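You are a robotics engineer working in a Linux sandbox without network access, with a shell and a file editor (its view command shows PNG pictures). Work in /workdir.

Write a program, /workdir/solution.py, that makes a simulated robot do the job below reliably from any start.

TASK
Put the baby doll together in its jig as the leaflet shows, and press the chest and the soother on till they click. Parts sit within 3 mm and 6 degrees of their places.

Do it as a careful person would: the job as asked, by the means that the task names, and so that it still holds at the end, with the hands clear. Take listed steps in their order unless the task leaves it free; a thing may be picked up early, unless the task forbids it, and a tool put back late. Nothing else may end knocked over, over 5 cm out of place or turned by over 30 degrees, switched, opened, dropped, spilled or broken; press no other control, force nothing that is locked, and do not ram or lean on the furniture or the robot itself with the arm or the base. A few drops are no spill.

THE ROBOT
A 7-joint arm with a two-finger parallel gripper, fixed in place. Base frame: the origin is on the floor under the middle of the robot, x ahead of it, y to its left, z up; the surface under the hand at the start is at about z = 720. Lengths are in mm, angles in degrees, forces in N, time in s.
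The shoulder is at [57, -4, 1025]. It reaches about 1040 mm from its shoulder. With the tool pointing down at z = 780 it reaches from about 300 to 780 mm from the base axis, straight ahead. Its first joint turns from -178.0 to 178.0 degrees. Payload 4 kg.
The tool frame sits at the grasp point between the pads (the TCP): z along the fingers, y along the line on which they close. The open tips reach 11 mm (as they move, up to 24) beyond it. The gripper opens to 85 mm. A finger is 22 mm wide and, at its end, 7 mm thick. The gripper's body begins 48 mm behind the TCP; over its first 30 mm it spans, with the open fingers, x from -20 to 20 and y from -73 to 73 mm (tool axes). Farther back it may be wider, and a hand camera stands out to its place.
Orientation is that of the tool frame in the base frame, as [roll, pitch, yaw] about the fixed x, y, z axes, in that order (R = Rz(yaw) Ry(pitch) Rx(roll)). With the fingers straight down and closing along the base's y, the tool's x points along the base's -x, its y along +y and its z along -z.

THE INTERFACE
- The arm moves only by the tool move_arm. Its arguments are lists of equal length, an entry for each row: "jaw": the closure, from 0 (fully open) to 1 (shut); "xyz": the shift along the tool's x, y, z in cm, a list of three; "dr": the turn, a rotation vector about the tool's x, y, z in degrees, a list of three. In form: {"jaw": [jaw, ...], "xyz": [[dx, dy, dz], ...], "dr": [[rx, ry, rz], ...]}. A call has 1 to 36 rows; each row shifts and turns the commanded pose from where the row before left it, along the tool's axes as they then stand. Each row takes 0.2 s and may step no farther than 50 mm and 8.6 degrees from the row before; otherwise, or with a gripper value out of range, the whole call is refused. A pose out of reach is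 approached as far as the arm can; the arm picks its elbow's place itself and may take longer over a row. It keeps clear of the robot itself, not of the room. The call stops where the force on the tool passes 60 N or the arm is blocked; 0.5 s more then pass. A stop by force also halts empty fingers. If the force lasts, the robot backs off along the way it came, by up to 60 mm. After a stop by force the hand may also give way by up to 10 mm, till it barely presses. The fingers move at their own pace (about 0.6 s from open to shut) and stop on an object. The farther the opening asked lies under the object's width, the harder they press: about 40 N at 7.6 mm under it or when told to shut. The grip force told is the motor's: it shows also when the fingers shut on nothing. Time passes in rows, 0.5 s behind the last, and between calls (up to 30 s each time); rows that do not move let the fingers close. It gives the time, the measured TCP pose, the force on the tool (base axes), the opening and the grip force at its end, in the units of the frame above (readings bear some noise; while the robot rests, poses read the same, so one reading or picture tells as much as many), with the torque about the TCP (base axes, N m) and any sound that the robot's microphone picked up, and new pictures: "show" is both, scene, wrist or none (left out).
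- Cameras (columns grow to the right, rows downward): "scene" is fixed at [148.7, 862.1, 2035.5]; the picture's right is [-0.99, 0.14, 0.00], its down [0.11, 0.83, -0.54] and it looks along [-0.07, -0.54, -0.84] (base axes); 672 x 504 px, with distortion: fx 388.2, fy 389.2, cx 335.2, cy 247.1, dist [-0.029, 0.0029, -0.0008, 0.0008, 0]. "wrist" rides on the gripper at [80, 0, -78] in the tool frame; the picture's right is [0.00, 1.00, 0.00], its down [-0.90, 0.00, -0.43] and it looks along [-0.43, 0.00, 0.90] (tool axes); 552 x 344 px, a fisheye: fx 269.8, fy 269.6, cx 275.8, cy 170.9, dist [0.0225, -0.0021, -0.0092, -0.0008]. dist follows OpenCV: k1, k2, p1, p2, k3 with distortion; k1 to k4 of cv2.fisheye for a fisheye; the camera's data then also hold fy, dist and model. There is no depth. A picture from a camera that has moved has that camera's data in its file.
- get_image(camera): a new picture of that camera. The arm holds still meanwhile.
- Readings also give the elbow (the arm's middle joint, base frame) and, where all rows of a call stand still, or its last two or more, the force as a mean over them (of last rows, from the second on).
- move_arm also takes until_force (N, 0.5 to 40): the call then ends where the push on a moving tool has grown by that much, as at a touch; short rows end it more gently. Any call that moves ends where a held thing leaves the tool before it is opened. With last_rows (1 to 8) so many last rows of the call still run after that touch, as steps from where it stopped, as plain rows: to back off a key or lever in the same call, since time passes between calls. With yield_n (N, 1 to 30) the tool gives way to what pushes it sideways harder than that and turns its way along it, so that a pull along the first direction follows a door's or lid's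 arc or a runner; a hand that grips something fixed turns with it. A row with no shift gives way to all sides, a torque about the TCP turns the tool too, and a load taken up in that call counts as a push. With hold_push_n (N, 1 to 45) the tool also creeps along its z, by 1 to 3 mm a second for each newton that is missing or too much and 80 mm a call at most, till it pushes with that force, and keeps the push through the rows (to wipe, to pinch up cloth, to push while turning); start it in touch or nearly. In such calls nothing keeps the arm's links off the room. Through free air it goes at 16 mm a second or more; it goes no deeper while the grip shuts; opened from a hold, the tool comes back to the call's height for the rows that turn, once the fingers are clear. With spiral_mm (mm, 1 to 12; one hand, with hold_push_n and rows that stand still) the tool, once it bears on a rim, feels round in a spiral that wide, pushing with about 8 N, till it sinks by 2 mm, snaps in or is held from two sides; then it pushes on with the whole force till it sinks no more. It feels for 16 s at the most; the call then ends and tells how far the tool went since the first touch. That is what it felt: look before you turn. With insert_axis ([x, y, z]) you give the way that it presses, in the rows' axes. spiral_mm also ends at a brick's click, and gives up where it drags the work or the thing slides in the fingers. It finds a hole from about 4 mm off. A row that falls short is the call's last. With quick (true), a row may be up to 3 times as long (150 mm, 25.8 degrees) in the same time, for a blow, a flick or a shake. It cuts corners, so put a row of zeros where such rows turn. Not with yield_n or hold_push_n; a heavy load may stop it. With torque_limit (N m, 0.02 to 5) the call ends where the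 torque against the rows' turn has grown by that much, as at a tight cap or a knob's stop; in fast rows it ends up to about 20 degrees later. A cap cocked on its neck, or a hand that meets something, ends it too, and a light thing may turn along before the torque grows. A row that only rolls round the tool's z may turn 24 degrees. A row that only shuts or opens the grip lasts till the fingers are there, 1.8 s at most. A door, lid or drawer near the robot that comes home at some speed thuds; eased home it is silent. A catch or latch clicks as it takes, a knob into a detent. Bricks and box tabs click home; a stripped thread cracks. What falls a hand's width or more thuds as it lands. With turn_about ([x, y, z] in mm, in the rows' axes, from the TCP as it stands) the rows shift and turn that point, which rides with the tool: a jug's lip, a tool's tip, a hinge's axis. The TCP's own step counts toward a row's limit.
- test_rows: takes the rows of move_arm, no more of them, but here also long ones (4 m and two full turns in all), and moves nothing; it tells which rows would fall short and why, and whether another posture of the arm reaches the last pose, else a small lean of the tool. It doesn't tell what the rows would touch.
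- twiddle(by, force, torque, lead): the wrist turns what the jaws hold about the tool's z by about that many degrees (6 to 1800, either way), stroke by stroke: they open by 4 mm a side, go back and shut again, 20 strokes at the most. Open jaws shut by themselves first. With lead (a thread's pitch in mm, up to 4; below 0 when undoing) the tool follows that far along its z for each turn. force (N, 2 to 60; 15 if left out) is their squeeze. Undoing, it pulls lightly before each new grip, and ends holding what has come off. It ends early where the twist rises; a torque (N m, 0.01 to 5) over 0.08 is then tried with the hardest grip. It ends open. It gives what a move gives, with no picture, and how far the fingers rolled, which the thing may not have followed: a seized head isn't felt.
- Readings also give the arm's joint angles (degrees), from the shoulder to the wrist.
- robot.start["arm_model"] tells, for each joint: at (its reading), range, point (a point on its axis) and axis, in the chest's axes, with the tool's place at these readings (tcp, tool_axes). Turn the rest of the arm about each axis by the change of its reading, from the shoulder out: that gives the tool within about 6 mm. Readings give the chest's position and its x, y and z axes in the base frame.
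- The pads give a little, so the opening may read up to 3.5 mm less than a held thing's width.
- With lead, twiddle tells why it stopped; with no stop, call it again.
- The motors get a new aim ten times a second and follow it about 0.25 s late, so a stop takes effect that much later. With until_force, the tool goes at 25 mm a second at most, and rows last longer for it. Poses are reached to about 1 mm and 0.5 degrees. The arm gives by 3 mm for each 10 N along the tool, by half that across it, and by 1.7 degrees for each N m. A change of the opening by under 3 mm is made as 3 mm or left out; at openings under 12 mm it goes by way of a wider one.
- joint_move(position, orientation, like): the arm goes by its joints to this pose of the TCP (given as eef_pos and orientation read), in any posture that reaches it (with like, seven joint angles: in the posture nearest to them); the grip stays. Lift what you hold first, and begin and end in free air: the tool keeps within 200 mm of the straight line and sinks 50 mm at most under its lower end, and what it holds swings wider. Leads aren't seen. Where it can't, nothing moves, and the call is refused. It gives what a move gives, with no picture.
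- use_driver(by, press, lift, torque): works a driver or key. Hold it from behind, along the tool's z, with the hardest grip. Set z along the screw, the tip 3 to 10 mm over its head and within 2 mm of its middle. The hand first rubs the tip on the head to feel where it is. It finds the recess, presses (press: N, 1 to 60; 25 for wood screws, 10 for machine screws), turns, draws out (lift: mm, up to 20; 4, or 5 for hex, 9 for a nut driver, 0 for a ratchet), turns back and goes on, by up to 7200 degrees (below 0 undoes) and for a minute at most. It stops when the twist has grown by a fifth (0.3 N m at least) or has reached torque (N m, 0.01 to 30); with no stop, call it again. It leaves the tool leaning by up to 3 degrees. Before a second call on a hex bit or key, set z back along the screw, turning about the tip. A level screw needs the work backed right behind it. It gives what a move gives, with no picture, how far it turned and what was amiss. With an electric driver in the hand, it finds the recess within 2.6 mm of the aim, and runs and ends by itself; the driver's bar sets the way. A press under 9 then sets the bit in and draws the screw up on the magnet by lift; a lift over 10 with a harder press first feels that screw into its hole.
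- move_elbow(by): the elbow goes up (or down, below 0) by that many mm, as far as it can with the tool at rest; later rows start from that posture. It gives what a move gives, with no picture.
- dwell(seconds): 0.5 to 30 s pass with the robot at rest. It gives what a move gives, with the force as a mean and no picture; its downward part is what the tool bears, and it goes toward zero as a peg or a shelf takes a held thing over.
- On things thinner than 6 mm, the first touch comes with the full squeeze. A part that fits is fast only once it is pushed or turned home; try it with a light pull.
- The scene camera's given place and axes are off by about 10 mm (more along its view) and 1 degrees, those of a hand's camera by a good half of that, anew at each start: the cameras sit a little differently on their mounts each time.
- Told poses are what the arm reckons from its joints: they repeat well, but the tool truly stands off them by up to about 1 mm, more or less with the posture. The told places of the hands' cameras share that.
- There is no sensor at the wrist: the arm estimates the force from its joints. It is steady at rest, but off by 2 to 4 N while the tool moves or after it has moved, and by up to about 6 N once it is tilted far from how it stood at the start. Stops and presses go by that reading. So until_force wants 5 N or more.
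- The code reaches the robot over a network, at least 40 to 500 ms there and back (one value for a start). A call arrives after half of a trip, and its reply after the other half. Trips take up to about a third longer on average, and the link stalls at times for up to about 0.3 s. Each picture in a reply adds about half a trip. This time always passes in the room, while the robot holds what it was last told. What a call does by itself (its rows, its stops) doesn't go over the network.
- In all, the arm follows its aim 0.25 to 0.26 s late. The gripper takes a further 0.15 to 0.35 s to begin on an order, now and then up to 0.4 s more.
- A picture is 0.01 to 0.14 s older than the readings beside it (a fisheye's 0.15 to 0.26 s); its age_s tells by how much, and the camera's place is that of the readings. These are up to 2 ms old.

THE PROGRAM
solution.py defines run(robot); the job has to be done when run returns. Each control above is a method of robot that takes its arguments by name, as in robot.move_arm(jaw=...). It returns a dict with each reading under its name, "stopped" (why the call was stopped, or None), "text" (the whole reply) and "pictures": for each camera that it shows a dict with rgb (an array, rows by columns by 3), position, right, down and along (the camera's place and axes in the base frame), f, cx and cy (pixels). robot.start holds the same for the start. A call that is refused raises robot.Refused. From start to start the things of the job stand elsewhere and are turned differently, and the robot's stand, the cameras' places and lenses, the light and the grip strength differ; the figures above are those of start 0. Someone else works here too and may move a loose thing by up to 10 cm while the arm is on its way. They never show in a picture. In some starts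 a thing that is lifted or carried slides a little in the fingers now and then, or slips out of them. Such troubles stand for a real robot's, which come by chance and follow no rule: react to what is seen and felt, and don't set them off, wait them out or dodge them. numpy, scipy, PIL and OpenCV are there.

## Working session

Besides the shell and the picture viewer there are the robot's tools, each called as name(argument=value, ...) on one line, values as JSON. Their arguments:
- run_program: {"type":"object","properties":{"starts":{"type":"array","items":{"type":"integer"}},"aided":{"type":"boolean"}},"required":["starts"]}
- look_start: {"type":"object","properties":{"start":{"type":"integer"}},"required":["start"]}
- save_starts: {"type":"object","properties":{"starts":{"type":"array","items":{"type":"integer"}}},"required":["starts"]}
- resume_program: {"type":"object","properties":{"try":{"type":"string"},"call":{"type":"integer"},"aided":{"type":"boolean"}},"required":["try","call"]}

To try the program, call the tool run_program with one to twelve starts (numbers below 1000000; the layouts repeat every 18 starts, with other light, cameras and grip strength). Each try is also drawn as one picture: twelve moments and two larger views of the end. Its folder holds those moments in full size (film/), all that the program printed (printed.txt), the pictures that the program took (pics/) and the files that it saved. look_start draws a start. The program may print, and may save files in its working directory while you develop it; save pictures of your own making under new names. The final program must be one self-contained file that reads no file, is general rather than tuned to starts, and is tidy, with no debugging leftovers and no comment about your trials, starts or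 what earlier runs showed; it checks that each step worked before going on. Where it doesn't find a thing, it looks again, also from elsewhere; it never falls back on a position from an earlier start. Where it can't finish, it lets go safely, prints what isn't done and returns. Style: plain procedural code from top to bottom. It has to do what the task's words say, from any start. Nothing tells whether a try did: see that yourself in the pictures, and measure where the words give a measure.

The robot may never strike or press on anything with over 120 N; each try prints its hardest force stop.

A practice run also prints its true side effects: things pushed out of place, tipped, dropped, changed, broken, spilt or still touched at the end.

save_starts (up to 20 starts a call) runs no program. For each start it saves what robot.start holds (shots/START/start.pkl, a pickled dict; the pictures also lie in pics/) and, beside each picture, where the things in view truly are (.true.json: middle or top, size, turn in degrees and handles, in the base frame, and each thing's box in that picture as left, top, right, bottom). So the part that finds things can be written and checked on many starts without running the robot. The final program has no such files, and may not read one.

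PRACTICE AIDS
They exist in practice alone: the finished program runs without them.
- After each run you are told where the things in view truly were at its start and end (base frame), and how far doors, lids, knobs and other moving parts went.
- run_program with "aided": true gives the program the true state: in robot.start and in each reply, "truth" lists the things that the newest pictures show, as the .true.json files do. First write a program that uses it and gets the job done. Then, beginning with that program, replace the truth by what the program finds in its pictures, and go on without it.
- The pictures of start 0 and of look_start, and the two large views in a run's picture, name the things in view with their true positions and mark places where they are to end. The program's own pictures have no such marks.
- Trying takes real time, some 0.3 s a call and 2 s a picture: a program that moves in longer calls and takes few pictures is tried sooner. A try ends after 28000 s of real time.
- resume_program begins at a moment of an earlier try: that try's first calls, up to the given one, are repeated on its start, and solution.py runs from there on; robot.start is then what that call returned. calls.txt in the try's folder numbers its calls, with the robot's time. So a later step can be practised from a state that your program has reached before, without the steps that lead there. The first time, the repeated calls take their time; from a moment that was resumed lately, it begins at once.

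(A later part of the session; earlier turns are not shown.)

```bash
cd /workdir && cat src/6_finding.py
```

```text
# ----------------------------------------------------------- finding parts

# Turns that lay a part on the other sides on which it can come to rest.
ROLLS = [(angle, 0, 0) for angle in range(30, 360, 30)]
OTHER_SIDES = {"back": [(180, 0, 0)], "chest": [(180, 0, 0)], "head": ROLLS,
               "right leg": ROLLS, "left leg": ROLLS, "right arm": [(180, 0, 0)], "left arm": [(180, 0, 0)],
               "weight": [(0, 90, 0)], "drum": [(0, 90, 0)], "soother": [(0, 45, 0), (0, 98, 0), (0, 180, 0)]}
SURVEYS = (((-150, -270), (60, -290), (-170, 0), (-150, 280), (60, 200), (60, 390)),
           ((20, 0), (0, -150), (-80, -450), (-280, -150), (-280, 150), (-80, 470), (-30, 150)))
CLOSE_VIEWS = ((0, 55, 165), (0, -55, 165))
NEAR_VIEWS = ((0, 25, 125), (0, -25, 125))
SLANT_VIEWS = ((-90, 0, 155),)
WIDE_VIEWS = ((-50, 110, 240), (40, 0, 240), (-50, -110, 240))
JIG_BEVEL, NARROW_FACE = 0.5, 13.55
SOUGHT = ("green", "skin", "red", "pink", "steel", "lips")
SEEN_AS = np.array([{"ring": "green", "mirror": "steel", "cream": "steel"}.get(name, name) for name in PALETTE])


def evidence(picture):
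    """For each pixel, how well it suits each colour sought, if nothing known explains it, and the ground."""
    share, drawn = shares(picture), stencil(picture, everything(), 1)
    pads, light = np.float32(drawn == PALETTE.index("pad")) * share["pad"], picture.image[..., 1] + 1
    pad_light = cv2.blur(light * pads, (41, 41)) / (cv2.blur(pads, (41, 41)) + 1e-3)
    bare_pad = (pads > 0) & (abs(pad_light / light - 1) < 0.13)
    layers = [share[c] * np.where((SEEN_AS == c)[drawn], 0.25, np.where(bare_pad, 0.05, 1)) for c in SOUGHT]
    return np.float32(np.dstack(layers + [np.maximum(share["table"] + share["wood"], drawn > 0)]))


def mirrors_ground(part):
    """Whether it is a lying weight: its flanks and ends mirror the ground, and only a band on top stands out."""
    return part.kind == "weight" and abs(part.pose[2, 2]) < 0.5


@lru_cache(maxsize=None)
def template(kind, side, cell):
    """A part on one of its sides from above: its pose, its top's height and masks for its colours."""
    pose = frame(turn=side) @ frame(-MIDDLE[kind])
    pose = raised(pose, -apply(pose, POINTS[kind])[:, 2].min())
    grid, colours = relief(body(kind, pose), cell)
    if mirrors_ground(body(kind, pose)):
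        colours[grid[..., 2] < 13.6] = 0
    names = SEEN_AS[colours]
    masks = {k: names == name for k, name in enumerate(SOUGHT) if np.sum(names == name) > 4}
    masks[len(SOUGHT)] = surround(colours > 0, cell)
    return pose, np.median(grid[colours > 0, 2]), masks


def candidates(kind, side, grid, map_at, levels, count):
    """Poses at which the template of a part on one of its sides agrees best with the maps.

    levels gives heights of the ground, each with the cells in which a part may lie at that height."""
    pose, height, masks = template(kind, side, grid[0, 1, 0] - grid[0, 0, 0])
    if kind in ROUND:
        yaws = [0] if side[1] % 180 == 0 else range(0, 360 if kind == "soother" else 180, 15)
    else:
        yaws = range(0, 360, 10)
    grounds, scores = list(levels), np.zeros((len(levels), len(yaws), *grid.shape[:2]), np.float32)
    for (level, ground), (turn, yaw) in product(enumerate(grounds), enumerate(yaws)):
        maps = map_at(6 * round((ground + height) / 6))
        scores[level, turn] = levels[ground] * match([maps[k] for k in masks], list(masks.values()), yaw,
                                                     maps[-2:] if kind in ROUND else None)
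    for _ in range(count):
        level, turn, row, column = np.unravel_index(scores.argmax(), scores.shape)
        yield scores.max(), frame(grid[row, column] + (0, 0, grounds[level]), (0, 0, yaws[turn])) @ pose
        near = np.linalg.norm(grid - grid[row, column], axis=-1) < RADIUS[kind]
        alike = abs(wrap(np.subtract(yaws, yaws[turn]))) < 45
        scores[np.ix_(range(len(grounds)), alike, near.any(1), near.any(0))] = 0


def best_views(pictures, point, count):
    """The pictures that show a point from nearest and steepest."""
    def merit(picture):
        offset, uv = camera_of(picture)[:3, 3] - point, project(picture, point)
        free = in_view(uv, 25) and not hidden_by_hand(picture)[int(uv[1]), int(uv[0])]
        return free * offset[2] ** 3 / np.linalg.norm(offset) ** 4
    return [picture for picture in sorted(pictures, key=merit)[-count:] if merit(picture) > 0]


def colour_credit(part, pictures):
    """How well the pictures have a part's colours where it is thought to be, from 0 to 1."""
    likes = {}
    for picture in pictures:
        drawn = stencil(picture, [part]) * ~hidden_by_hand(picture)
        for index in set(drawn.flat) - {0}:
            colour = SEEN_AS[index]
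            like = likeness(hue_of(picture.image[drawn == index]), colour)
            likes.setdefault(colour, []).extend(np.maximum(like, 0.5 * (PALETTE[index] == "mirror")))
    weights = [len(values) ** 0.3 for values in likes.values()]
    return np.average([np.mean(values) for values in likes.values()], weights=weights) if likes else 0.0


def stripe_credit(weight, picture):
    """How well a picture shows grey reflections that run along a lying weight and stop at both its ends."""
    axis, centre = weight.pose[:3, 2], middle(weight)
    across = unit(np.cross(axis, camera_of(picture)[:3, 3] - centre))
    along = np.outer((-19, -17, *range(-9, 10, 3), 17, 19), axis)
    points = centre + 5 * np.cross(across, axis) + along[:, None] + np.outer(np.arange(-4.5, 5), across)
    colours = sample(picture.image, project(picture, points))
    stripes = colours[2:-2].mean(0)
    gaps = np.linalg.norm(colours - stripes, axis=-1).mean(1)
    ends = min(gaps[:2].mean(), gaps[-2:].mean())
    return likeness(hue_of(stripes), "steel").mean() * ends / (ends + gaps[2:-2].mean() + 10)


def slack_for(part, shift, height, tilt, yaw):
    return shift, shift, height, tilt, tilt, 0.01 if part.kind in ROUND else yaw


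def lay_flat(weight, views, share):
    """Rest a lying weight on flat ground, which tells its height better than its faint outline does.

    Gives the share of the outline that then matches; the share given if it rests on something else."""
    centre, axis = middle(weight), unit(weight.pose[:3, 2] * (1, 1, 0))
    under = centre + np.outer(range(-10, 11, 4), axis)[:, None] + np.outer((-4, 0, 4), np.cross(Z_AXIS, axis))
    ground = ground_at(under, everything(but=weight)).max(1)
    height = np.median(ground)
    gap = centre[2] - 8 - height
    if abs(weight.pose[2, 2]) > 0.2 or np.mean(abs(ground - height) < 1) < 0.6 or gap > 7 and height == table_height():
        return share
    weight.pose = raised(turned(weight.pose, turn_between(weight.pose[:3, 2], axis), centre), -gap)
    return fit(weight, views, (4, 4, 0.02, 0.01, 0.01, 8), everything())


def judge(part, pictures):
    """Fit a candidate to the pictures and tell how well they bear it out, from 0 to 1."""
    views = best_views(pictures, middle(part), 4)
    if not views:
        return 0.0
    edges = fit(part, views, slack_for(part, 6, 4, 0.3, 10), everything(), (10, 6, 3), part.pose[:3, :3], 3.0)
    if part.kind != "weight" or tilt_of(part.pose) > 30:
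        edges = fit(part, views, slack_for(part, 4, 4, 8, 8), everything(), (5, 3, 2), part.pose[:3, :3], 3.0)
    if mirrors_ground(part):
        edges = lay_flat(part, views, edges)
        looks = 1.7 * np.mean([stripe_credit(part, view) for view in views])
    else:
        looks = colour_credit(part, views)
    return edges * looks * min(0.5 + 0.2 * len(views), 1)


def afloat_or_buried(part):
    centre, bottom = middle(part), corners(part.shape, part.pose)[:, 2].min()
    ground = ground_at(plane(centre, 2, RADIUS[part.kind] / 2), everything())
    return ground[2, 2] > centre[2] + 3 or not table_height() - 5 < bottom < ground.max() + 18


def prior(part):
    """How likely a part is to lie like this: less so on its side, and far less on a loose part or a clamp."""
    perched = (any(from_above(other, middle(part))[1] for other in loose_parts() if other.kind != "back")
               or from_above(world.jig, middle(part))[1] == PALETTE.index("clamp"))
    return (0.88 if tilt_of(part.pose) > 25 else 1) * (0.45 if perched else 1)


def search(parts, pictures, centre, reach, any_side):
    """Seek these parts round a place and set the poses of those that are found; tells whether all are."""
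    for part in parts:
        part.known = part.level = False
    for is_round, cell, grounds in ((False, 3.0, (0, 18, 36)), (True, 1.5, (0, 6, 12, 18, 24, 36, 48))):
        wanted = [part for part in parts if (part.kind in ROUND) == is_round]
        if not wanted or not pictures:
            continue
        grid = plane((*centre[:2], table_height()), int(reach / cell), cell)
        layers = [evidence(picture) for picture in pictures]
        map_at = lru_cache(maxsize=None)(lambda height: overhead_map(pictures, layers, grid + (0, 0, height)))
        floor = np.float32(ground_at(grid, everything()) - table_height())
        low, high = cv2.erode(floor, np.ones((7, 7))), cv2.dilate(floor, np.ones((15, 15)))
        levels = {ground: (low - 7 < ground) & (ground < high + 19)
                  for ground in grounds if ground < 13 or any_side and reach < 250}
        guesses = [(0.7, body(part.kind, part.pose)) for part in wanted]
        for kind in sorted({part.kind for part in wanted}):
            for side in [(0, 0, 0)] + OTHER_SIDES[kind] * any_side:
                found = candidates(kind, side, grid, map_at, levels, 6 if kind in ("weight", "back") else 3)
                guesses += [(score, body(kind, pose)) for score, pose in found if score > 0.45]
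        credits = [(score ** 0.5 * judge(guess, pictures) * prior(guess), guess)
                   for score, guess in guesses if not afloat_or_buried(guess)]
        for credit, guess in sorted(credits, key=lambda pair: -pair[0]):
            part = next((part for part in wanted if part.kind == guess.kind and not part.known), None)
            apart = all(np.linalg.norm(middle(other) - middle(guess)) > 12 or is_round and other.kind == "back"
                        for other in everything()[1:])
            if part and credit > 0.3 and apart and not afloat_or_buried(guess):
                part.pose, part.known = guess.pose, True
    return all(part.known for part in parts)


def find_parts(earlier=()):
    """Survey the table for the parts whose places are not known; tells whether all are found."""
    pictures = list(earlier)
    for spots in SURVEYS:
        pictures += survey(spots)
        if earlier:
            calibrate(pictures, (4, 3, 2))
        for any_side in (False, True):
            if search([part for part in world.parts if not part.known], pictures, middle(world.jig), 480, any_side):
                return True
    return False


def forget(part):
    """A part is no longer where it was thought to be, and may be anywhere near there."""
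    part.known = part.level = part.placed = False
    map_free_space()
    near = np.linalg.norm((plane((0, 0, 0), UNSEEN_COUNT, UNSEEN_CELL) - middle(part))[..., :2], axis=-1) < 130
    world.unseen[near] = np.maximum(world.unseen[near], 35)


def flip(part):
    part.pose = part.pose @ turned(frame(), (180, 0, 0), MIDDLE[part.kind])


def set_level(part, height, views):
    """Stand a part upright at a height, and fit only its place and heading to the views."""
    part.pose = turned(part.pose, turn_between(part.pose[:3, 2], Z_AXIS), middle(part))
    part.pose[2, 3] = height
    return fit(part, views, slack_for(part, 2, 0.02, 0.01, 2), everything(), (4, 2.5, 2))


def shown_in(part, picture):
    """Whether a picture bears out the part's outline, as far as that is in view."""
    gaps = find_edges(picture, *outline(part, picture, everything(), 2.0), 2.5)
    return len(gaps) < 12 or np.mean(abs(gaps) < 1.5) > 0.35


def refit(part, views):
    """Fit a part closely to some views, level if it stands on flat ground; tells whether they agree."""
    if not views:
        return False
    upright = tilt_of(part.pose) < 20
    tilt = 0.3 if upright and part.kind == "weight" else 5
    share = fit(part, views, slack_for(part, 4, 4, tilt, 5), everything(), axes=part.pose[:3, :3])
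    if mirrors_ground(part):
        share = lay_flat(part, views, share)
    points = POINTS[part.kind]
    ground = ground_at(apply(part.pose, points[points[:, 2] < points[:, 2].min() + 2]), everything(but=part))
    height = np.percentile(ground, 90)
    part.level = (not part.placed and tilt_of(part.pose) < 8 and np.mean(abs(ground - height) < 0.3) > 0.7
                  and abs(middle(part)[2] - MIDDLE[part.kind][2] - height) < 3.5)
    if part.level:
        share = set_level(part, height + JIG_BEVEL * (height > table_height()), views)
    least = 0.42 if part.kind == "weight" else 0.6 if part.level else 0.5
    return share > least and all(shown_in(part, view) for view in views)


def hole_contrast(drum, picture):
    """How much darker the ring of holes is than the rest of the drum's top."""
    top = (0, 0, 2 * MIDDLE["drum"][2])
    holes, plain = (lathe(top, Z_AXIS, *((0, radius) for radius in radii)) for radii in ((5.8, 6.8), (3.2, 9.6)))
    red = [sample(picture.image, project(picture, apply(drum.pose, ring)))[:, 0].mean() for ring in (holes, plain)]
    return 1 - red[0] / red[1]


def face_width(weight, picture):
    """The width of the flat face inside the bevel on a weight's top."""
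    radii = np.arange(4.5, 9, 0.1)
    rings = lathe((0, 0, 2 * MIDDLE["weight"][2]), Z_AXIS, *((0, radius) for radius in radii))
    colours = sample(picture.image, project(picture, apply(weight.pose, rings)), cv2.INTER_CUBIC)
    colours = colours.reshape(len(radii), -1, 3)
    slope = cv2.blur(np.linalg.norm(colours[2:] - colours[:-2], axis=-1), (3, 3))
    peaks = slope[1:-1] >= np.maximum(np.maximum(slope[:-2], slope[2:]), np.maximum(0.4 * slope.max(0), 3))
    peaks[-1] = True
    return np.sort(radii[2:-2][peaks.argmax(0)].reshape(2, -1).sum(0))[1:7].mean()


def weight_upside_down(weight, views):
    """Whether the end with the wide lead-in bevel was taken for the top. This shows only when it stands.

    Once one face has been found narrow, any that is clearly wider passes for the top."""
    if not weight.level:
        return weight.pose[:3, 2] @ weight.released_top < -0.3
    widths = [face_width(weight, view) for view in views]
    if np.mean(widths) < weight.least_face + 0.25:
        widths += [face_width(weight, view) for view in views_round(middle(weight), NEAR_VIEWS)]
    if np.mean(widths) >= weight.least_face:
        return False
    weight.least_face = min(weight.least_face, np.mean(widths) + 0.6) - 0.1
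    return True


def drum_upside_down(drum, views):
    """Whether the end without holes was taken for the top."""
    if tilt_of(drum.pose) > 30:
        centre, axis = middle(drum), drum.pose[:3, 2]
        views = filter(None, views + [look(centre, 130 * axis + (0, 0, 120))])
        views = [max(views, key=lambda view: unit(camera_of(view)[:3, 3] - centre) @ axis)]
    return np.mean([hole_contrast(drum, view) for view in views]) < 0.05


def tell_ends(part, views):
    """Settle which end of a cylinder is its top."""
    if part.pose[:3, 2] @ (Z_AXIS - 0.5 * outward(middle(part))) < 0:
        flip(part)
    if (drum_upside_down if part.kind == "drum" else weight_upside_down)(part, views):
        flip(part)
        part.level = False


def examine(part):
    """Settle a part's pose from close by, seeking it if it has moved; tells whether it is found."""
    for _ in range(6):
        centre = middle(part)
        views = world.views = views_round(centre, CLOSE_VIEWS)
        if not (part.known and refit(part, views) and (part.level or part.placed)):
            views += views_round(centre, SLANT_VIEWS)
            if not search([part], views, centre, 130, True):
                forget(part)
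                if not search([part], views_round(centre, WIDE_VIEWS), centre, 240, True):
                    find_parts()
                if not part.known:
                    return False
                continue
            if np.linalg.norm((middle(part) - centre)[:2]) > 40 or not refit(part, views):
                continue
        if part.kind in ("weight", "drum"):
            tell_ends(part, views)
        return True
    return False


def moved_parts(views, but):
    """Loose parts that these views should show, and do not."""
    def gone(part):
        near = [view for view in best_views(views, middle(part), 3)
                if np.linalg.norm(camera_of(view)[:3, 3] - middle(part)) < 280]
        return near and max(colour_credit(part, [view]) for view in near) < 0.35
    return [part for part in loose_parts(but) if gone(part)]


def still_there(part, picture):
    before = middle(part)
    share = fit(part, [picture], slack_for(part, 2, 0.02, 0.01, 2), everything(), (5, 3, 2))
    return share > (0.3 if mirrors_ground(part) else 0.4) and np.linalg.norm(middle(part) - before) < 3
```

```bash
cd /workdir && cat src/7_planning.py
```

```text
# ---------------------------------------------------------------- planning

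def mirrored_grips(grips):
    return [((x, -y, z), -heading, *rest) for (x, y, z), heading, *rest in grips]


# A point between the pads, the direction along them, the part's width there, a cost,
# and the angles by which the hand may be rolled about that direction.
SIDES, ENDS, ALL_ROUND = (0,), (90,), range(-84, 96, 12)
LEG_GRIPS = [((37, -7.7, 10.7), -25, 22.5, 0, ALL_ROUND), ((42, -9.8, 10.4), -25, 22, 1, ALL_ROUND),
             ((60, -11.4, 9), 8.4, 18.5, 8, ALL_ROUND),
             *(((80, -10, 23), heading, 14.8, 10, SIDES) for heading in (45, 90, 135))]
ARM_GRIPS = [((0.3, -21.5, 9), 94, 18.4, 0, ALL_ROUND), ((3, -24.2, 8.5), 0, 48.4, 10, SIDES)]
GRIPS = {
    "back": [((2, 0, 17), 0, 57.6, 0, SIDES), ((2, 0, 9), 0, 57.6, 3, SIDES), ((0, 0, 17), 90, 75.6, 9, SIDES)],
    "chest": [((5, 0, 10), 0, 57.4, 0, SIDES), ((5, 0, 4), 0, 57.4, 6, SIDES), ((0, 0, 10), 90, 75.4, 12, SIDES)],
    "weight": [((0, 0, 23), 0, 16, 0, SIDES), ((0, 0, 13), 0, 16, 4, SIDES), ((3.5, 0, 13), 0, 15.5, 20, SIDES),
               ((4, 0, 13), 0, 26, 4, ENDS)],
    "drum": [((0, 0, 23), 0, 25.8, 0, SIDES), ((0, 0, 13), 0, 25.8, 4, SIDES), ((5.5, 0, 13), 0, 25, 20, SIDES),
             ((8, 0, 13), 0, 26, 4, ENDS)],
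    "soother": [((0, 0, 13), 0, 12, 0, SIDES), ((0, 0, 5.5), 0, 14, 8, SIDES), ((3, 0, 9), 0, 12.5, 20, SIDES),
                ((0, 0, 8), 0, 16, 12, ENDS)],
    "head": [((-45, 0, 28), 0, 58, 0, ALL_ROUND), ((-50, 0, 28), 0, 58, 2, ALL_ROUND),
             ((-44, 0, 28), 35, 57, 10, SIDES), ((-44, 0, 28), -35, 57, 10, SIDES)],
    "right leg": LEG_GRIPS, "left leg": mirrored_grips(LEG_GRIPS),
    "right arm": ARM_GRIPS, "left arm": mirrored_grips(ARM_GRIPS),
}
FLOORS = (-99, 2.5, 5, 8, 12, 17, 20.5, 22)
HOVER, OPEN_BY, RELEASE_BY, STEEPEST, LEAST_HAND_COST = 60, 11, 6, 62, 1.9
RELEASE_TILTS = np.array([frame(turn=(roll, 0, 0)) @ tool_pose((0, 0, 0), 0, lean)
                          for roll in range(-36, 37, 12) for lean in range(-60, 61, 12)])
DIRECTIONS = np.vstack([-Z_AXIS, ball((0, 0, 0), 1, 1500)])


def tilt_cost(tool):
    return 0.5 * (np.degrees(np.arccos(np.clip(-tool[..., 2, 2], -1, 1))) / 9) ** 1.7


def on_end(part):
    """Whether a round part stands on an end, so that it can be taken from any side."""
    return part.kind in ROUND and abs(part.pose[2, 2]) > 0.93


def pad_places(part, approach, width):
    """Tool poses for an approach to a point, with costs: the pads reach past the point as far as
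    the ground allows, and each of the floors in the part's own frame. The soother and fallen
    cylinders, which may lie in a tight spot, are also taken with the pads' edges and corners."""
    slide, depth = np.meshgrid(np.arange(-10, 10.1), np.arange(1, 11.1, 0.5))
    costs = 45 / np.sqrt((12 - abs(slide)) * (depth + 1)) - 3.75

    def lowest(pose):
        x, y, z, height = pose[2]
        return height + x * slide - 11 * abs(x) - abs(y) * (width + OPEN_BY + 15) / 2 + z * depth

    above = lowest(part.pose @ approach) - apply(part.pose, POINTS[part.kind])[:, 2].min()
    level, lattice = lowest(approach), (slide % 2 == 0) & np.isin(depth, (1.5, 2.5, 4, 6))
    small = part.kind == "soother" or part.kind in ROUND and not part.level
    best = set(np.flatnonzero(lattice & (above >= 1.5) & small))
    sides = (True, slide > 4, slide < -4) if part.kind in ROUND and approach[2, 2] < -0.95 else (True,)
    for margin, floor, side in product((1.5, 6), FLOORS, sides):
        allowed = (above >= margin) & (level >= floor) & side
        if allowed.any():
            best.add(np.where(allowed, costs, np.inf).argmin())
    return [(approach @ frame((slide.flat[k], 0, depth.flat[k] - tip_reach(width))), costs.flat[k]) for k in best]


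def grips(part):
    """Ways to hold a part as it lies: the tool's pose in the part's frame, the width and a cost."""
    for contact, heading, width, cost, rolls in GRIPS[part.kind]:
        rolls = SIDES if rolls is ALL_ROUND and tilt_of(part.pose) < 10 else rolls
        for roll, side, lean in product(rolls, (0,) if on_end(part) else (0, 180), range(-180, 180, 12)):
            approach = frame(contact, (0, 0, heading)) @ frame(turn=(roll, 0, 0)) @ tool_pose((0, 0, 0), side, lean)
            tool = part.pose @ approach
            if angle_between(tool[:3, 2], -Z_AXIS) < STEEPEST and abs(tool[2, 1]) < 0.6:
                for grip, extra in pad_places(part, approach, width):
                    yield grip, width, cost + extra + 15 * tool[2, 1] ** 2 + tilt_cost(tool)


def backed_off(pose, distance=HOVER):
    return pose @ frame((0, 0, -distance))


def hand_cost(pose, opening, cloud):
    """How tight or doubtful a place is for the hand; infinite where it cannot go."""
    opening = min(round(opening), 85)
    hand = hand_shape(opening)
    if (not within_reach(pose) or tilt_of(pose) < 180 - STEEPEST
            or corners(hand, pose)[:, 2].min() < table_height() + 0.8):
        return np.inf
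    gap = clearance(hand, pose, cloud, 6.0)
    if gap < 0.5:
        return np.inf
    roll = abs(wrap(heading_and_tilt(pose)[0] - azimuth(pose[:3, 3])))
    return 12 / (gap + 0.3) + 200 * blind_share(pose, opening) + max(roll - 150, 0) / 5


def pick_option(pose, width, all_round, others):
    """The cost of closing on a part, the pose and the opening: narrower where there is little room.

    Where a pick has missed, like ones cost more, and so do finger tips over anything unknown."""
    misses = [miss for miss in world.missed_picks if np.linalg.norm((pose - miss)[:3, 3]) < 50]

    def approach_cost(opening):
        return hand_cost(pose, opening, all_round) + (100 * blind_tips(pose, opening) if misses else 0)

    opening, cost = min(width + OPEN_BY, 85), hand_cost(pose, width, others)
    if cost < np.inf:
        wide = approach_cost(opening)
        narrow = np.inf if wide < 12 else 5 + approach_cost(width + RELEASE_BY)
        cost, opening = max(cost, min(wide, narrow)), opening if wide <= narrow else width + RELEASE_BY
    for miss in misses:
        apart = np.linalg.norm((pose - miss)[:3] @ (0, 0, tip_reach(width), 1))
        cost += 25 * np.exp(-apart ** 2 / 30) * (pose[:3, 1] @ miss[:3, 1]) ** 8
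    return cost, pose, opening


def spins(pose, free):
    return [pose @ frame(turn=(0, 0, spin)) for spin in (range(0, 360, 15) if free else (0,))]


def filled(points, count):
    """The points, and more of them in between."""
    few = points[::max(len(points) // count, 1)]
    return np.vstack([points, ((few[:, None] + few) / 2).reshape(-1, 3)])


def carry_path(hold, start, end, joints):
    """A path close over the terrain for the hand with a part in it, up to a pose above the end; or None."""
    ground = cv2.dilate(terrain(hold.part, 35), np.ones((3, 3))) + table_height()
    width, best = round(hold.width), (0.12, None)
    points = np.vstack([filled(apply(hold.pose, POINTS[hold.part.kind]), 20)]
                       + [filled(part.points, 8) for part in hand_shape(width)])
    for laps, margin, detour in product(laps_between(joints, start, end), (11, 40, 80), (0, 90)):
        across = [start] + line(start, end, laps, step=16)
        index = np.arange(len(across))
        bulge = np.minimum(detour, 16 * np.minimum(index, index[::-1]))
        across = [shifted(pose, -inward * outward(pose[:3, 3])) for pose, inward in zip(across, bulge)]
        lifts = [(ground[cells_of(cloud)] - cloud[:, 2]).max() + margin
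                 for cloud in (apply(pose, points) for pose in across)]
        heights = np.maximum(lifts, 8 + 16 * (index == index[-1])) + [pose[2, 3] for pose in across]
        heights = (heights - 8 * np.maximum(abs(index[:, None] - index) - 1, 0)).max(1)
        across = [drawn_in(raised(pose, height - pose[2, 3])) for pose, height in zip(across, heights)]
        blind = max(blind_share(pose, width) for pose in across)
        path = line(start, across[0], step=10) + across
        if blind < best[0] - 0.01 and follow(joints, path + line(across[-1], end), room=4) is not None:
            best = blind, path
            if blind < 0.02:
                break
    return best[1]


def free_spots(part, count=5):
    """Places on clear table, well within reach, where a part can be set down; each with a cost."""
    grid = plane((0, 0, table_height()), UNSEEN_COUNT, UNSEEN_CELL)
    taken = (terrain(part, 0) > 0) | (world.unseen > 15)
    room = cv2.distanceTransform(np.uint8(~taken), cv2.DIST_L2, 5) * UNSEEN_CELL - RADIUS[part.kind]
    radius = np.linalg.norm((grid - world.arm.points[0])[..., :2], axis=-1)
    way = np.linalg.norm(grid - middle(part), axis=-1) + np.linalg.norm(grid - middle(world.jig), axis=-1) / 2
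    cost = way / 60 + np.maximum(65 - room, 0) / 5 + np.maximum(abs(radius - 560) - 90, 0) / 8 + 100 * (room < 18)
    for _ in range(count):
        spot = grid[np.unravel_index(cost.argmin(), cost.shape)]
        yield cost.min(), spot
        cost[np.linalg.norm(grid - spot, axis=-1) < 70] = np.inf


def slides(part, count=6):
    """Level shifts by which a part can slide unhindered; first those that end with room and within reach."""
    others, points = everything(but=part), apply(part.pose, POINTS[part.kind][::len(POINTS[part.kind]) // 60])
    steps = np.array([np.outer(range(0, 81, 4), frame(turn=(0, 0, way))[:3, 0]) for way in range(0, 360, 15)])
    climbs = (ground_at(points + steps[:, :, None], others) - points[:, 2]).max(-1)
    unhindered = np.maximum.accumulate(climbs, axis=1) < max(climbs[0, 0], 0) + 3
    ends, cloud = middle(part) + steps, obstacles(others)
    room = cKDTree(cloud * (1, 1, 0) + (cloud < middle(part) - 3) * (0, 0, 100)).query(ends * (1, 1, 0))[0]
    far = np.maximum(np.linalg.norm((ends - world.arm.points[0])[..., :2], axis=-1) - TRAVEL_RADIUS, 0)
    merit = np.minimum(room, RADIUS[part.kind] + 30) - far - 0.1 * np.linalg.norm(steps, axis=-1)
    merit = np.where(unhindered, merit - merit[0, 0], 0)
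    ways = np.argsort(-merit.max(1))[:count]
    return [steps[way, merit[way].argmax()] for way in ways if merit[way].max() > 1]


@lru_cache(maxsize=None)
def landing_costs(kind):
    """For each of the DIRECTIONS that may point down when a part is let go, how badly it then settles.

    The soother stands only if it is set down quite upright; else it tumbles."""
    tilt = np.degrees(np.arccos(-DIRECTIONS[:, 2]))
    if kind == "soother":
        return (tilt > 1) * 50 + (tilt > 125) * 50
    volumes = [ConvexHull(part.points).volume for part in SHAPES[kind]]
    centre = np.average([part.points.mean(0) for part in SHAPES[kind]], 0, volumes)
    height, cosines = (DIRECTIONS @ (POINTS[kind] - centre).T).max(1), DIRECTIONS @ DIRECTIONS.T
    rest = np.where(cosines > np.cos(np.radians(11)), height, np.inf).argmin(1)
    for _ in range(7):
        rest = rest[rest]
    near = cosines > np.cos(np.radians(14))
    return 0.5 * (near @ tilt[rest]) / near.sum(1) + 0.6 * tilt


def table_releases(part, grip, width, spots):
    """The best tilts at which to set a part down so that it ends upright: a cost, and tool poses with costs.

    A part that will end on its side is best left with its top half towards the robot, for the next grip."""
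    held, downs = inverse(grip), -RELEASE_TILTS[:, 2, :3]
    under = (downs @ apply(held, POINTS[part.kind]).T).max(1)
    hand = corners(hand_shape(min(round(width + RELEASE_BY), 85)), frame())
    drop = np.maximum((downs @ hand.T).max(1) + 1.5 - under, 0)
    landings = landing_costs(part.kind)[(downs @ held[:3, :3] @ DIRECTIONS.T).argmax(1)]
    costs = landings + tilt_cost(RELEASE_TILTS) + 2 * drop

    def poses(k):
        for (cost, spot), heading in product(spots, range(0, 360, 30)):
            tool = frame(turn=(0, 0, heading)) @ RELEASE_TILTS[k]
            over_spot = shifted(tool, spot - apply(tool @ held, MIDDLE[part.kind]) * (1, 1, 0))
            facing = 12 * abs(0.5 + unit((tool @ held)[:2, 2]) @ outward(spot)[:2]) * (landings[k] > 40)
            yield cost - spots[0][0] + facing, raised(over_spot, under[k] + drop[k])

    return [(costs[k] + spots[0][0], poses(k)) for k in np.argsort(costs)[:3]]


def doll_releases(part, grip, goal):
    return [(tilt_cost(goal @ grip), ((0, pose @ grip) for pose in spins(goal, part.kind in ROUND)))]


def turn_cost(start, end):
    return abs(wrap(heading_and_tilt(start)[0] - heading_and_tilt(end)[0])) / 90


def cheapest(pairs, count):
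    return sorted((pair for pair in pairs if pair[0] < np.inf), key=lambda pair: pair[0])[:count]


def attitude(pose):
    return tuple(pose[:3, :3].round(2).flat)


def transfer_options(part, goal, limit, barred):
    """The cheapest pairs of tool poses at which to take a part, in no barred attitude, and to let it go."""
    all_round, others = obstacles(everything()), obstacles(everything(but=part))
    spots, options = list(free_spots(part)), []
    ways = [(cost, grip, width, table_releases(part, grip, width, spots) if goal is None
             else doll_releases(part, grip, goal)) for grip, width, cost in grips(part)]
    for cost, grip, width, releases in sorted(ways, key=lambda way: way[0] + way[3][0][0]):
        if cost + releases[0][0] + 2 * LEAST_HAND_COST > limit:
            break
        picks = cheapest((pick_option(pose @ grip, width, all_round, others)
                          for pose in spins(part.pose, on_end(part)) if attitude(pose @ grip) not in barred), 10)
        for landing, poses in releases:
            if picks and cost + landing + picks[0][0] + LEAST_HAND_COST < limit:
                places = cheapest(((extra + hand_cost(pose, width + RELEASE_BY, others), pose)
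                                   for extra, pose in poses), 10)
                options += cheapest(((cost + landing + first + second + turn_cost(pick, place), pick, place, grip,
                                      width, opening) for (first, pick, opening), (second, place)
                                     in product(picks, places)), 12)
        options = cheapest((option for option in options if option[0] < limit), 80)
        if len(options) == 80:
            limit = options[-1][0] + 0.01
    return options


def plan_transfer(part, goal=None, limit=np.inf):
    """The best way to take a part to its goal, or else to clear table; None if there is none."""
    for view in world.views:
        view.clear = None
    map_free_space()
    if part.kind in ROUND and not on_end(part):
        part.pose = part.pose @ frame(turn=(0, 0, np.degrees(np.arctan2(part.pose[2, 1], part.pose[2, 0]))))
    barred = set()
    for _ in range(4):
        options = transfer_options(part, goal, limit, barred)
        for _, pick, place, grip, width, opening in options:
            hold = SimpleNamespace(part=part, pose=inverse(grip), width=width)
            for joints in ways_of_standing(backed_off(pick)):
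                at_pick = follow(joints, line(backed_off(pick), pick))
                if at_pick is not None and carry_path(hold, pick, place, at_pick):
                    part.pose = pick @ hold.pose
                    return SimpleNamespace(hold=hold, opening=opening, joints=joints, goal=place @ hold.pose)
            barred.add(attitude(pick))
        if not options:
            break
    return None
```

```bash
cd /workdir && cat src/8_handling.py src/9_run.py
```

```text
# ---------------------------------------------------------------- handling

# How far above its place a part is sure to have entered, and its play there along x and y.
FITS = {"back": (1.9, (1.2, 1.2)), "weight": (4.3, (0.5, 0.5)), "drum": (4.3, (0.5, 0.5)),
        "right leg": (3.5, (1.5, 0.7)), "left leg": (3.5, (1.5, 0.7)), "head": (3.5, (1.5, 0.7)),
        "right arm": (3.5, (0.7, 1.5)), "left arm": (3.5, (0.7, 1.5)),
        "chest": (5, (0.7, 0.7)), "soother": (2.8, (0.7, 0.7))}
POCKET_DEPTH, HARDEST_PUSH = 7.1, 48


def holding():
    return world.reply["width"] > 85 * (1 - world.jaw) + 4


def tool_for(hold, pose):
    return pose @ inverse(hold.pose)


def pick_up(plan):
    """Grip a part as planned; tells whether it is in the fingers."""
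    hold, part, opening = plan.hold, plan.hold.part, plan.opening
    if not travel(backed_off(tool_for(hold, part.pose)), plan.joints, opening):
        return False
    set_opening(opening)
    if not still_there(part, take_picture()):
        return False
    pick = tool_for(hold, part.pose)
    if move(backed_off(pick, 38), step=12):
        move(pick, step=3, until_force=7)
    if np.linalg.norm((tool_now() - pick)[:3, 3]) < 3:
        set_opening(max(hold.width - 14, 0))
        if holding() and abs(world.reply["width"] - hold.width) < 6:
            planned, hold.pose = hold.pose, inverse(tool_now()) @ part.pose
            hold.pose[1, 3] += (apply(planned, MIDDLE[part.kind]) - apply(hold.pose, MIDDLE[part.kind]))[1]
            return True
        set_opening(opening)
    world.missed_picks.append(pick)
    part.known = False
    move(backed_off(world.aim), step=12)
    return False


def carry(hold, goal):
    """Take the held part to a pose above its goal; tells whether it got there."""
    path = carry_path(hold, world.aim, tool_for(hold, goal), joints_now())
    return (path is not None and send(path) and move(raised(tool_for(hold, goal), 24), step=8) and holding()
            and np.linalg.norm((tool_now() - world.aim)[:3, 3]) < 6)


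def see_in_hand(hold, gripped, picture, trust):
    """Find how the part sits in the fingers; tells whether it is seen there.

    It counts as having slid from where it was gripped if that fits better by more than the trust."""
    part, results = hold.part, []
    roll = 0.01 if part.kind in ROUND else 2
    for slack, spans, bonus in (((1, 1, 0.03, 0.05, 0.05, roll), (7, 4, 2.5, 2), trust),
                                ((3, 0.7, 3, 0.5, 6, roll), (12, 8, 5, 3, 2, 2), 0)):
        part.pose = picture.tool @ gripped
        share = fit(part, [picture], slack, everything(), spans, picture.tool[:3, :3])
        results.append((share + bonus if share > 0.45 else 0, part.pose))
    share, part.pose = max(results, key=lambda result: result[0])
    if share:
        hold.pose = inverse(picture.tool) @ part.pose
    return share > 0


def sighted(taker, picture):
    """The pose of the body that takes a part, corrected by a picture if that shows it well."""
    before = taker.pose
    share = fit(taker, [picture], slack_for(taker, 1, 0.02, 0.01, 0.05), everything(), (4, 2.5, 2))
    seen, taker.pose = taker.pose, before
    return seen if share > 0.8 and np.linalg.norm((seen - before)[:3, 3]) < 1.5 else before


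def lower(place):
    """Go down to a pose and on until the tool touches; gives where it then is, from that pose."""
    if move(raised(place, 10.5), step=2.5, until_force=6):
        move(raised(place, -5), step=1.0, until_force=5)
    return (tool_now() - place)[:3, 3]


def push_home():
    """From a touch, push straight down with growing force until it clicks; then ease off."""
    touch, idle = tool_now(), np.array(world.reply["wrist_force"])
    jacobian = forward(joints_now())[1]
    give = jacobian[:3] @ jacobian[2]
    for _ in range(26):
        force, drift = world.reply["wrist_force"] - idle, (tool_now() - touch)[:3, 3]
        if world.clicked or force[2] > HARDEST_PUSH or drift[2] < -7:
            break
        step = -2 * give / give[2] * (0.6, 0.6, 1) + (0.3 * force - 0.7 * drift) * (1, 1, 0)
        if not send([shifted(world.aim, step)], rest=1):
            break
    move(tool_now(), step=3)
    return world.clicked


def insert(hold, goal, ray):
    """Lower a part into its place. While it lands on the rim, lift it and try the likeliest spot left.

    The picture's ray tells the way in which the part's place is least sure."""
    kind, place = hold.part.kind, tool_for(hold, goal)
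    entered, play = FITS[kind]
    slant = (ray @ goal[:3, :2]) / abs(ray[2])
    along = unit(slant)
    spots = plane((0, 0, 0), 15, 0.2).reshape(-1, 3)[:, :2]
    fits = np.linalg.norm((spots[:, None] - spots) / play, axis=-1) < 1
    untried, centre, bias, highest = np.ones(len(spots)), np.zeros(2), np.zeros(2), -np.inf
    for _ in range(9 if kind in ROUND else 4):
        spread = np.hypot((spots - centre) @ along / 0.8, (spots - centre) @ (-along[1], along[0]) / 0.45)
        spot = spots[(fits @ (untried / (1 + spread ** 2 / 6) ** 4)).argmax()]
        aim = shifted(place, goal[:3, :2] @ (spot - bias))
        move(raised(aim, 15), step=5)
        reached = (lower(aim) + (aim - place)[:3, 3]) @ goal[:3, :3]
        if not holding() or reached[2] > 14:
            break
        inside = world.clicked or reached[2] < max(entered, highest - 4)
        if inside and kind != "soother":
            return True
        if inside and push_home():
            move(raised(aim, -0.5), step=1.5)
            return True
        highest = max(highest, reached[2])
        if kind in ("weight", "drum"):
            centre = -0.7 * np.clip(highest - POCKET_DEPTH, -3, 3) * slant
        untried[np.linalg.norm((spots - reached[:2]) / play, axis=1) < 1] *= 0.2
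        bias += 0.4 * (reached[:2] - spot)
        move(raised(world.aim, 3), step=3)
    return False


def seat(hold, goal):
    """Put the held part into its place, sighting it against the body that takes it; tells whether it is in."""
    part, gripped = hold.part, hold.pose
    place = inverse(part.taker.pose) @ goal
    for trust in (0.25, 0) if part.kind in ROUND else (0.1, 0):
        if not (holding() and move(raised(tool_for(hold, goal), 24), step=8)):
            return False
        picture = take_picture()
        if not see_in_hand(hold, gripped, picture, trust):
            return False
        goal = sighted(part.taker, picture) @ place
        if insert(hold, goal, unit(middle(part) - camera_of(picture)[:3, 3])):
            return True
    return part.kind not in ROUND and holding() and lower(tool_for(hold, goal))[2] < 10


def set_down(hold):
    """Lower the held part onto clear table if that can be reached, else onto what is under it."""
    hold.part.pose = tool_now() @ hold.pose
    cloud = obstacles(everything(but=hold.part))
    releases = table_releases(hold.part, inverse(hold.pose), hold.width, list(free_spots(hold.part)))
    places = [(cost + extra + hand_cost(pose, hold.width + RELEASE_BY, cloud) + turn_cost(world.aim, pose), pose)
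              for cost, poses in releases for extra, pose in poses]
    for _, place in cheapest(places, 20):
        if carry(hold, place @ hold.pose):
            lower(place)
            return
        if not holding():
            return
    move(raised(world.aim, table_height() - world.aim[2, 3]), step=3, until_force=6)


def let_go(hold):
    """Open the fingers, unless the part has slipped out of them, and draw them clear."""
    hold.part.pose = tool_now() @ hold.pose
    hold.part.level, hold.part.released_top = False, hold.part.pose[:3, 2]
    if holding():
        set_opening(world.reply["width"] + RELEASE_BY)
        move(backed_off(world.aim, 16), step=4)
        move(backed_off(world.aim, HOVER - 16), step=20)
    else:
        hold.part.pose = raised(hold.part.pose, table_height() + 20 - middle(hold.part)[2])
        move(drawn_in(raised(world.aim, HOVER)), step=12)
    world.hold = None


def transfer(plan, into_doll):
    """Pick a part up and put it down as planned; tells whether all went so."""
    if not pick_up(plan):
        return False
    hold = world.hold = plan.hold
    world.clicked = False
    done = carry(hold, plan.goal) and (not into_doll or seat(hold, plan.goal))
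    if not done:
        send([], rest=3)
        if holding():
            set_down(hold)
    elif not into_doll:
        lower(tool_for(hold, plan.goal))
    done = done and holding()
    let_go(hold)
    if not done:
        forget(hold.part)
    return done


def touch_top(part, poses, onward=np.zeros(3)):
    """Bring the shut finger tips down on a part in the best of these poses; tells whether they got there.

    The pose has to leave room for an onward shift."""
    cloud = obstacles(everything(but=part))
    costs = [max(hand_cost(shifted(pose, share * onward), 0, cloud) for share in (0, 0.25, 0.5, 1))
             + tilt_cost(pose) + turn_cost(world.aim, pose) for pose in poses]
    for _, pose in cheapest(zip(costs, poses), 24):
        joints = next(ways_of_standing(raised(pose, 25)), None)
        if joints is not None and travel(raised(pose, 25), joints, 0):
            set_opening(0)
            lower(pose)
            return True
    return False


def press(part):
    """Push a part down with the shut finger tips until it clicks."""
    top = apply(part.pose, (0, 0, POINTS[part.kind][:, 2].max()))
    if touch_top(part, [raised(tool_pose(top, heading), tip_reach(0)) for heading in range(0, 360, 15)]):
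        push_home()
        move(raised(world.aim, HOVER), step=10)


def slide_free(part):
    """Slide a part that cannot be gripped where it lies to a better place, under the finger tips."""
    surface = obstacles([part])
    top = surface[(surface[:, 2] - np.linalg.norm((surface - middle(part))[:, :2], axis=1)).argmax()]
    poses = [tool_pose(top, heading, lean) @ frame((11 * np.sign(lean), 0, -tip_reach(0)))
             for heading in range(0, 360, 15) for lean in range(-36, 61, 12)]
    for step in slides(part):
        if touch_top(part, poses, step):
            move(raised(world.aim, -1.5))
            move(shifted(world.aim, step), step=4, until_force=20)
            move(raised(world.aim, HOVER), step=10)
            part.pose = shifted(part.pose, step / 2)
            forget(part)
            return True
    return False


# ------------------------------------------------------------------ the job

# The leaflet's steps: the part, what takes it, and its place in the frame of that.
STEPS = (("back", "jig", (0, 0, 12.6)),
         ("weight", "back", (15.2, 11.3, 3.5)), ("weight", "back", (15.2, -11.3, 3.5)),
         ("drum", "back", (-12.2, 0, 3.5)),
         ("right leg", "back", (31.1, -14, 3)), ("left leg", "back", (31.1, 14, 3)),
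         ("right arm", "back", (-21.75, -22, 6)), ("left arm", "back", (-21.75, 22, 6)),
         ("head", "back", (-31.1, 0, -6.3)), ("chest", "back", (0, 0, 19.7)),
         ("soother", "head", (-25.5, 0, 51.5)))
PRESSED = ("chest", "soother")


def begin(robot):
    start = robot.start
    world.robot, world.reply, world.aim, world.jaw = robot, start, tool_of(start), 0.0
    world.arm, world.lens, world.mount = read_arm(start), start["pictures"]["wrist"], told_mount(start)
    world.gains, world.clicked, world.hold, world.missed_picks = white_balance(world.lens["rgb"]), False, None, []
    world.unseen = np.full((2 * UNSEEN_COUNT + 1,) * 2, UNSEEN_TOP)
    world.jig, world.parts, world.pictures = body("jig", frame((0, 0, 720))), [], []
    for kind, taker, place in STEPS:
        part = body(kind, frame())
        part.taker, part.place = next(p for p in [world.jig] + world.parts if p.kind == taker), frame(place)
        part.released_top, part.least_face = Z_AXIS, NARROW_FACE
        world.parts.append(part)
    keep_picture(start)


def goal_of(part):
    """Where a part belongs. The limbs and the head, which can swivel on their pegs, go in line with the jig."""
    goal = part.taker.pose @ part.place
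    if part.kind != "chest" and part.kind not in ROUND:
        goal[:3, :3] = world.jig.pose[:3, :3]
    return goal


def in_place(part, shift=2.5, turn=5.0, proud=0.0):
    """Whether a part sits in its place; one that is yet to be pressed home may stand proud of it."""
    error = inverse(goal_of(part)) @ part.pose
    x, y, z = apply(error, MIDDLE[part.kind]) - MIDDLE[part.kind]
    return (np.linalg.norm((x, y, z - np.clip(z, 0, proud))) < shift
            and (tilt_of(error) if part.kind in ROUND else np.linalg.norm(turn_of(error))) < turn)


def gap_between(one, other):
    """The level distance between two bodies."""
    return cKDTree(obstacles([one])[:, :2]).query(obstacles([other])[:, :2])[0].min()


def inspect(part):
    """Examine a part, and follow up the loose ones that are seen to have moved; tells whether it is found."""
    found, views = examine(part), world.views
    for other in moved_parts(views, part):
        forget(other)
        examine(other)
    world.views = views
    return found


def measure_taker(part):
    """Measure anew how the back or the head lies, whichever takes this part; tells whether it is there."""
    taker, before = part.taker, part.taker.pose
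    views = world.views = [] if taker is world.jig else views_round(middle(taker), CLOSE_VIEWS)
    if not views:
        return True
    if taker.kind == "back":
        share = set_level(taker, goal_of(taker)[2, 3], views)
    else:
        share = fit(taker, views, slack_for(taker, 3, 1, 3, 3), everything())
    if share < 0.55:
        taker.pose = before
    return share > 0.3


def review(part):
    """After a mishap, see anew where the loose parts are, the lost ones first; tells whether the doll is there."""
    for other in sorted(world.parts, key=lambda other: other.known):
        if not other.placed and not (other is part and other.known):
            examine(other)
    return measure_taker(part)


def set_aside(part):
    """Move a part to clear table, or at least to where it can be gripped; tells whether that worked."""
    if not inspect(part):
        return False
    plan = plan_transfer(part)
    return (transfer(plan, False) if plan else slide_free(part)) and inspect(part)


def advance(part, limit):
    """Make one move towards seating a part: clear its place, put it in, or set it down to grip it anew.

    Tells whether the move went as planned."""
    target = body(part.kind, goal_of(part))
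    near = sorted(loose_parts(but=part), key=lambda other: gap_between(other, target))
    if near and gap_between(near[0], target) < 20:
        return set_aside(near[0])
    if part.kind == "soother":
        plan = plan_transfer(part, target.pose, limit + 30)
    else:
        ready = part.level if part.kind in ROUND else tilt_of(part.pose) < 15
        plan = ready and plan_transfer(part, target.pose, limit)
    if plan:
        part.placed = transfer(plan, True)
        return part.placed
    if part.set_down and part.level and near and gap_between(near[0], target) < 60:
        return set_aside(near[0])
    plan = plan_transfer(part)
    if plan:
        part.set_down = transfer(plan, False)
        return part.set_down
    near.sort(key=lambda other: gap_between(other, part))
    return set_aside(near[0]) if near and gap_between(near[0], part) < 30 else slide_free(part)


def put_in(part):
    """Go on until a part is seen in its place, and has clicked if it is to; tells whether it is."""
    part.set_down, reseated, world.clicked = False, 0, False
    for attempt in range(16):
        if not inspect(part):
            return False
        must_press = part.kind in PRESSED and not world.clicked
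        if part.kind in PRESSED and world.clicked and in_place(part, 4, 15):
            part.placed = True
        else:
            lenient = 1 + 0.2 * min(reseated, 2)
            reseated += part.placed
            part.placed = in_place(part, 2.5 * lenient, 5 * lenient, 3 * must_press)
        if not part.placed:
            if not (advance(part, 30 + 6 * attempt) or review(part)):
                return False
        elif must_press and reseated < 4:
            press(part)
        else:
            return not must_press
    return False


def check_inside(parts, views):
    """Look the parts in the back over, and seat anew those that have shifted; tells whether all sit."""
    shifted_parts = [part for part in parts if not (refit(part, views) and in_place(part))]
    return all(put_in(part) for part in shifted_parts)


def assemble():
    """Do the leaflet's steps; gives what is not done, or None."""
    if not locate_jig():
        return "the jig was not found"
    find_parts(world.pictures[1:])
    for step, part in enumerate(world.parts):
        if not measure_taker(part):
            return f"the {part.taker.kind} has left its place in the jig"
        if part.kind == "chest" and not check_inside(world.parts[1:step], world.views):
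            return "a part in the back is out of its place, so the chest and the soother are not on"
        if not put_in(part):
            return "not in place: " + ", ".join(other.kind for other in world.parts[step:])
    return None


def run(robot):
    begin(robot)
    try:
        problem = assemble()
    except robot.Refused as refusal:
        problem = f"the robot refused a move ({refusal})"
        world.aim = tool_now()
        if world.hold:
            set_down(world.hold)
            let_go(world.hold)
    send(way_up(world.aim))
    print(f"Not done: {problem}." if problem else "The doll is together; the chest and the soother have clicked.")
```

```bash
cd /workdir && cat dev/h28.py; cat dev/h27.py; ls -la /tmp/ws.pkl; cat dev/drop3.py; cat dev/sm.sh; nproc
```

```text
from h10 import *
import sol,collections
from multiprocessing import Pool
data=pickle.load(open('/tmp/ws.pkl','rb'))
load('021_start117',1)
import os
if os.environ.get("OLD"): sol.as_seen=lambda t,e:t
def pic(d,v): return NS(image=v['rgb']*d['gains'],tool=v['tool'],width=v['width'],clear=None,hand=None)
def use(d):
    world.mount=d['mount']; world.jig.pose=d['jig']; world.lens=d['lens']
    for p,(_,pose) in zip(world.parts,d['parts']): p.pose=pose.copy(); p.known=pose[2,3]>100
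    for p in world.parts: p.placed=in_place(p,5,15,4)
    p=world.parts[d['i']]; p.placed=False
    return p,[pic(d,v) for v in d['views']]
def job(k):
    d=data[k]; p,views=use(d); c=middle(p); tr=d['truth']
    near=tr is not None and abs((np.array(tr['centre'])-c)[:2]).max()<d['reach']-15
    p.pose=shifted(p.pose,(3,-3,4))
    ok=search([p],views,c,d['reach'],True)
    e=middle(p)-tr['centre'] if tr and ok else None
    good=e is not None and np.linalg.norm(e)<6
    rf=good and (d['reach']==240 or np.linalg.norm((middle(p)-c)[:2])>40 or refit(p,views))
    if good: e=middle(p)-tr['centre']
    st=None
    if good and rf and d['hover']:
        st=still_there(p,pic(d,d['hover'])); e2=middle(p)-tr['centre']
    tag='good' if good and rf else 'norefit' if good else 'WRONG' if ok and near else 'false' if ok else 'MISS' if near else 'absent'
    jt=(apply(inverse(world.jig.pose),tr['centre']).round().tolist(),tr['tilt']) if tr else None
    return dict(k=k,tag=tag,jt=jt,e=e,st=st,e2=e2 if st else None,tilt=tilt_of(p.pose),lying=bool(tr and abs(tr['tilt']-90)<45))
if __name__=='__main__':
    with Pool(2) as P: R=P.map(job,range(len(data)),4)
    for r in R:
        d=data[r['k']]
        if r['tag'] not in ('good','absent') or r['st']==False: print(r['k'],d['run'],d['n'],d['reach'],r['tag'],r['jt'],None if r['e'] is None else r['e'].round(),round(r['tilt']),'still',r['st'])
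    for ly in (True,False):
        S=[r for r in R if r['lying']==ly]; print('lying' if ly else 'other',collections.Counter(r['tag'] for r in S),'still',collections.Counter(r['st'] for r in S))
        for key in ('e','e2'):
            E=np.array([r[key] for r in S if r['tag']=='good' and r[key] is not None and data[r['k']]['reach']==130]); print('  ',key,E.mean(0).round(2),E.std(0).round(2),np.percentile(np.linalg.norm(E[:,:2],axis=1),[50,90,100]).round(1))
# cache all weight search cases
from h10 import *
import os,re
out=[]
for run in [r for r in sorted(os.listdir('/workdir/runs')) if r[:3]>='015' and os.path.exists(f'/workdir/runs/{r}/log.pkl') and os.path.exists(f'/workdir/runs/{r}/trace.txt')]:
    lines=open(f'/workdir/runs/{run}/trace.txt').read().splitlines()
    cs=[(int(m.group(1)),int(m.group(2))) for m in (re.match(r'\[\d+ p(\d+)\] SEARCH (130|240) True \w+ \d+s weight ',l) for l in lines) if m]
    if not cs: continue
    L=pickle.load(open(f'/workdir/runs/{run}/log.pkl','rb')); log=L['log']
    if not any(d['truth'] for d in log[-3:]): continue
    begin(NS(start=L['start'])); seen={}
    for n,reach in cs:
        if n+1>=len(log): continue
        d,d0=log[n+1],log[n]
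        parts=[(k,p.copy()) for k,p in d0['parts']]
        aim=np.mean([(v['tool']@d['mount'])[:3,3] for v in log[n-2:n+(reach==240)]],0)
        world.jig.pose=d['jig']
        for p,(_,pose) in zip(world.parts,parts): p.pose=pose.copy(); p.known=True
        for p in world.parts: p.placed=in_place(p,5,15,4)
        i=min((1,2),key=lambda i:np.linalg.norm((middle(world.parts[i])-aim)[:2])+200*world.parts[i].placed)
        other=world.parts[3-i]
        trs=[t for k in range(max(n-6,0),n+1) for t in log[k]['truth'] or [] if 'weight' in t['name'] and np.linalg.norm(middle(other)-t['centre'])>8 and k>=n-2]
        tr=trs[-1] if trs else None
        key=(reach,tuple(np.round(np.array(tr['centre'])/4)) if tr else n//10)
        if key in seen: continue
        seen[key]=1
        hover=log[n+1] if 'pick_up' in log[n+1]['by'] else None
        out.append(dict(run=run,n=n,reach=reach,i=i,parts=parts,truth=tr,mount=d['mount'],jig=d['jig'],gains=world.gains,
            lens={k:(v if k!='rgb' else np.zeros((344,552,0))) for k,v in world.lens.items()},
            views=[dict(rgb=v['rgb'],tool=v['tool'],width=v['width']) for v in log[n-2:n+1]],
            hover=hover and dict(rgb=hover['rgb'],tool=hover['tool'],width=hover['width'])))
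pickle.dump(out,open('/tmp/ws.pkl','wb'))
import collections
print(len(out),collections.Counter((d['reach'],d['truth'] and round(d['truth']['tilt']/45)*45) for d in out))
-rw-r--r-- 1 agent agent 346996726 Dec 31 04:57 /tmp/ws.pkl


# ---- dev only: lets each part fall once on its way
_carry, _dropped = carry, set()
_KINDS = ("weight",)
def carry(hold, goal):
    rng = np.random.default_rng(int(abs(world.lens["f"] * 1e3)) + len(_dropped))
    if id(hold.part) in _dropped or (_KINDS and hold.part.kind not in _KINDS):
        return _carry(hold, goal)
    _dropped.add(id(hold.part))
    path = carry_path(hold, world.aim, tool_for(hold, goal), joints_now())
    if path is None:
        return False
    send(path[:int(rng.uniform(0.15, 0.95) * len(path)) + 1])
    move(turned(raised(world.aim, 6), 28 * unit((*rng.normal(size=2), 0)), apply(world.aim @ hold.pose, MIDDLE[hold.part.kind])))
    jaw = world.jaw
    _say("DROP", hold.part.kind, _r(apply(tool_now() @ hold.pose, MIDDLE[hold.part.kind]), 0))
    set_opening(min(hold.width + 5, 85)); set_opening(85 * (1 - jaw))
    return False
#!/bin/bash
# summary of runs: sm.sh 015
for d in /workdir/runs/$1_start*; do echo "== $(basename $d) $(tail -2 $d/printed.txt | cut -c1-90 | tr '\n' ' ')"; awk '
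/ lower \[/{n++}
/INSERT/{printf "%s%s:%d%s ", substr($4,1,1), ($4=="left"||$4=="right")?substr($5,1,1):"", n, ($0~/False/)?"F":""; n=0}
/PLAN.* aside/{printf "S(%s)%s ", $4, ($0~/None/)?"None":""; n=-1}
/PICK/{n=0}
/PICK.*False/{printf "pickF "}
/left the tool/{printf "SLIP "}
/FORGET/{printf "forget(%s,%s) ", $4, $NF}
/SETDOWN/{printf "SETDOWN "}
/REVIEWED/{printf "REV "}
/ DROP /{printf "\n   DROP(%s) ", $4}
/DRAG/{printf "DRAG "}
/failed/{printf "%sF ", $3}
/PUSH False/{printf "pushF "}
/SEARCH (130|240)/{printf "s%s ", ($0~/True True/)?"":"F"}
/FAILED/{printf "FAILED "}
END{print ""}' $d/trace.txt; done
2
```

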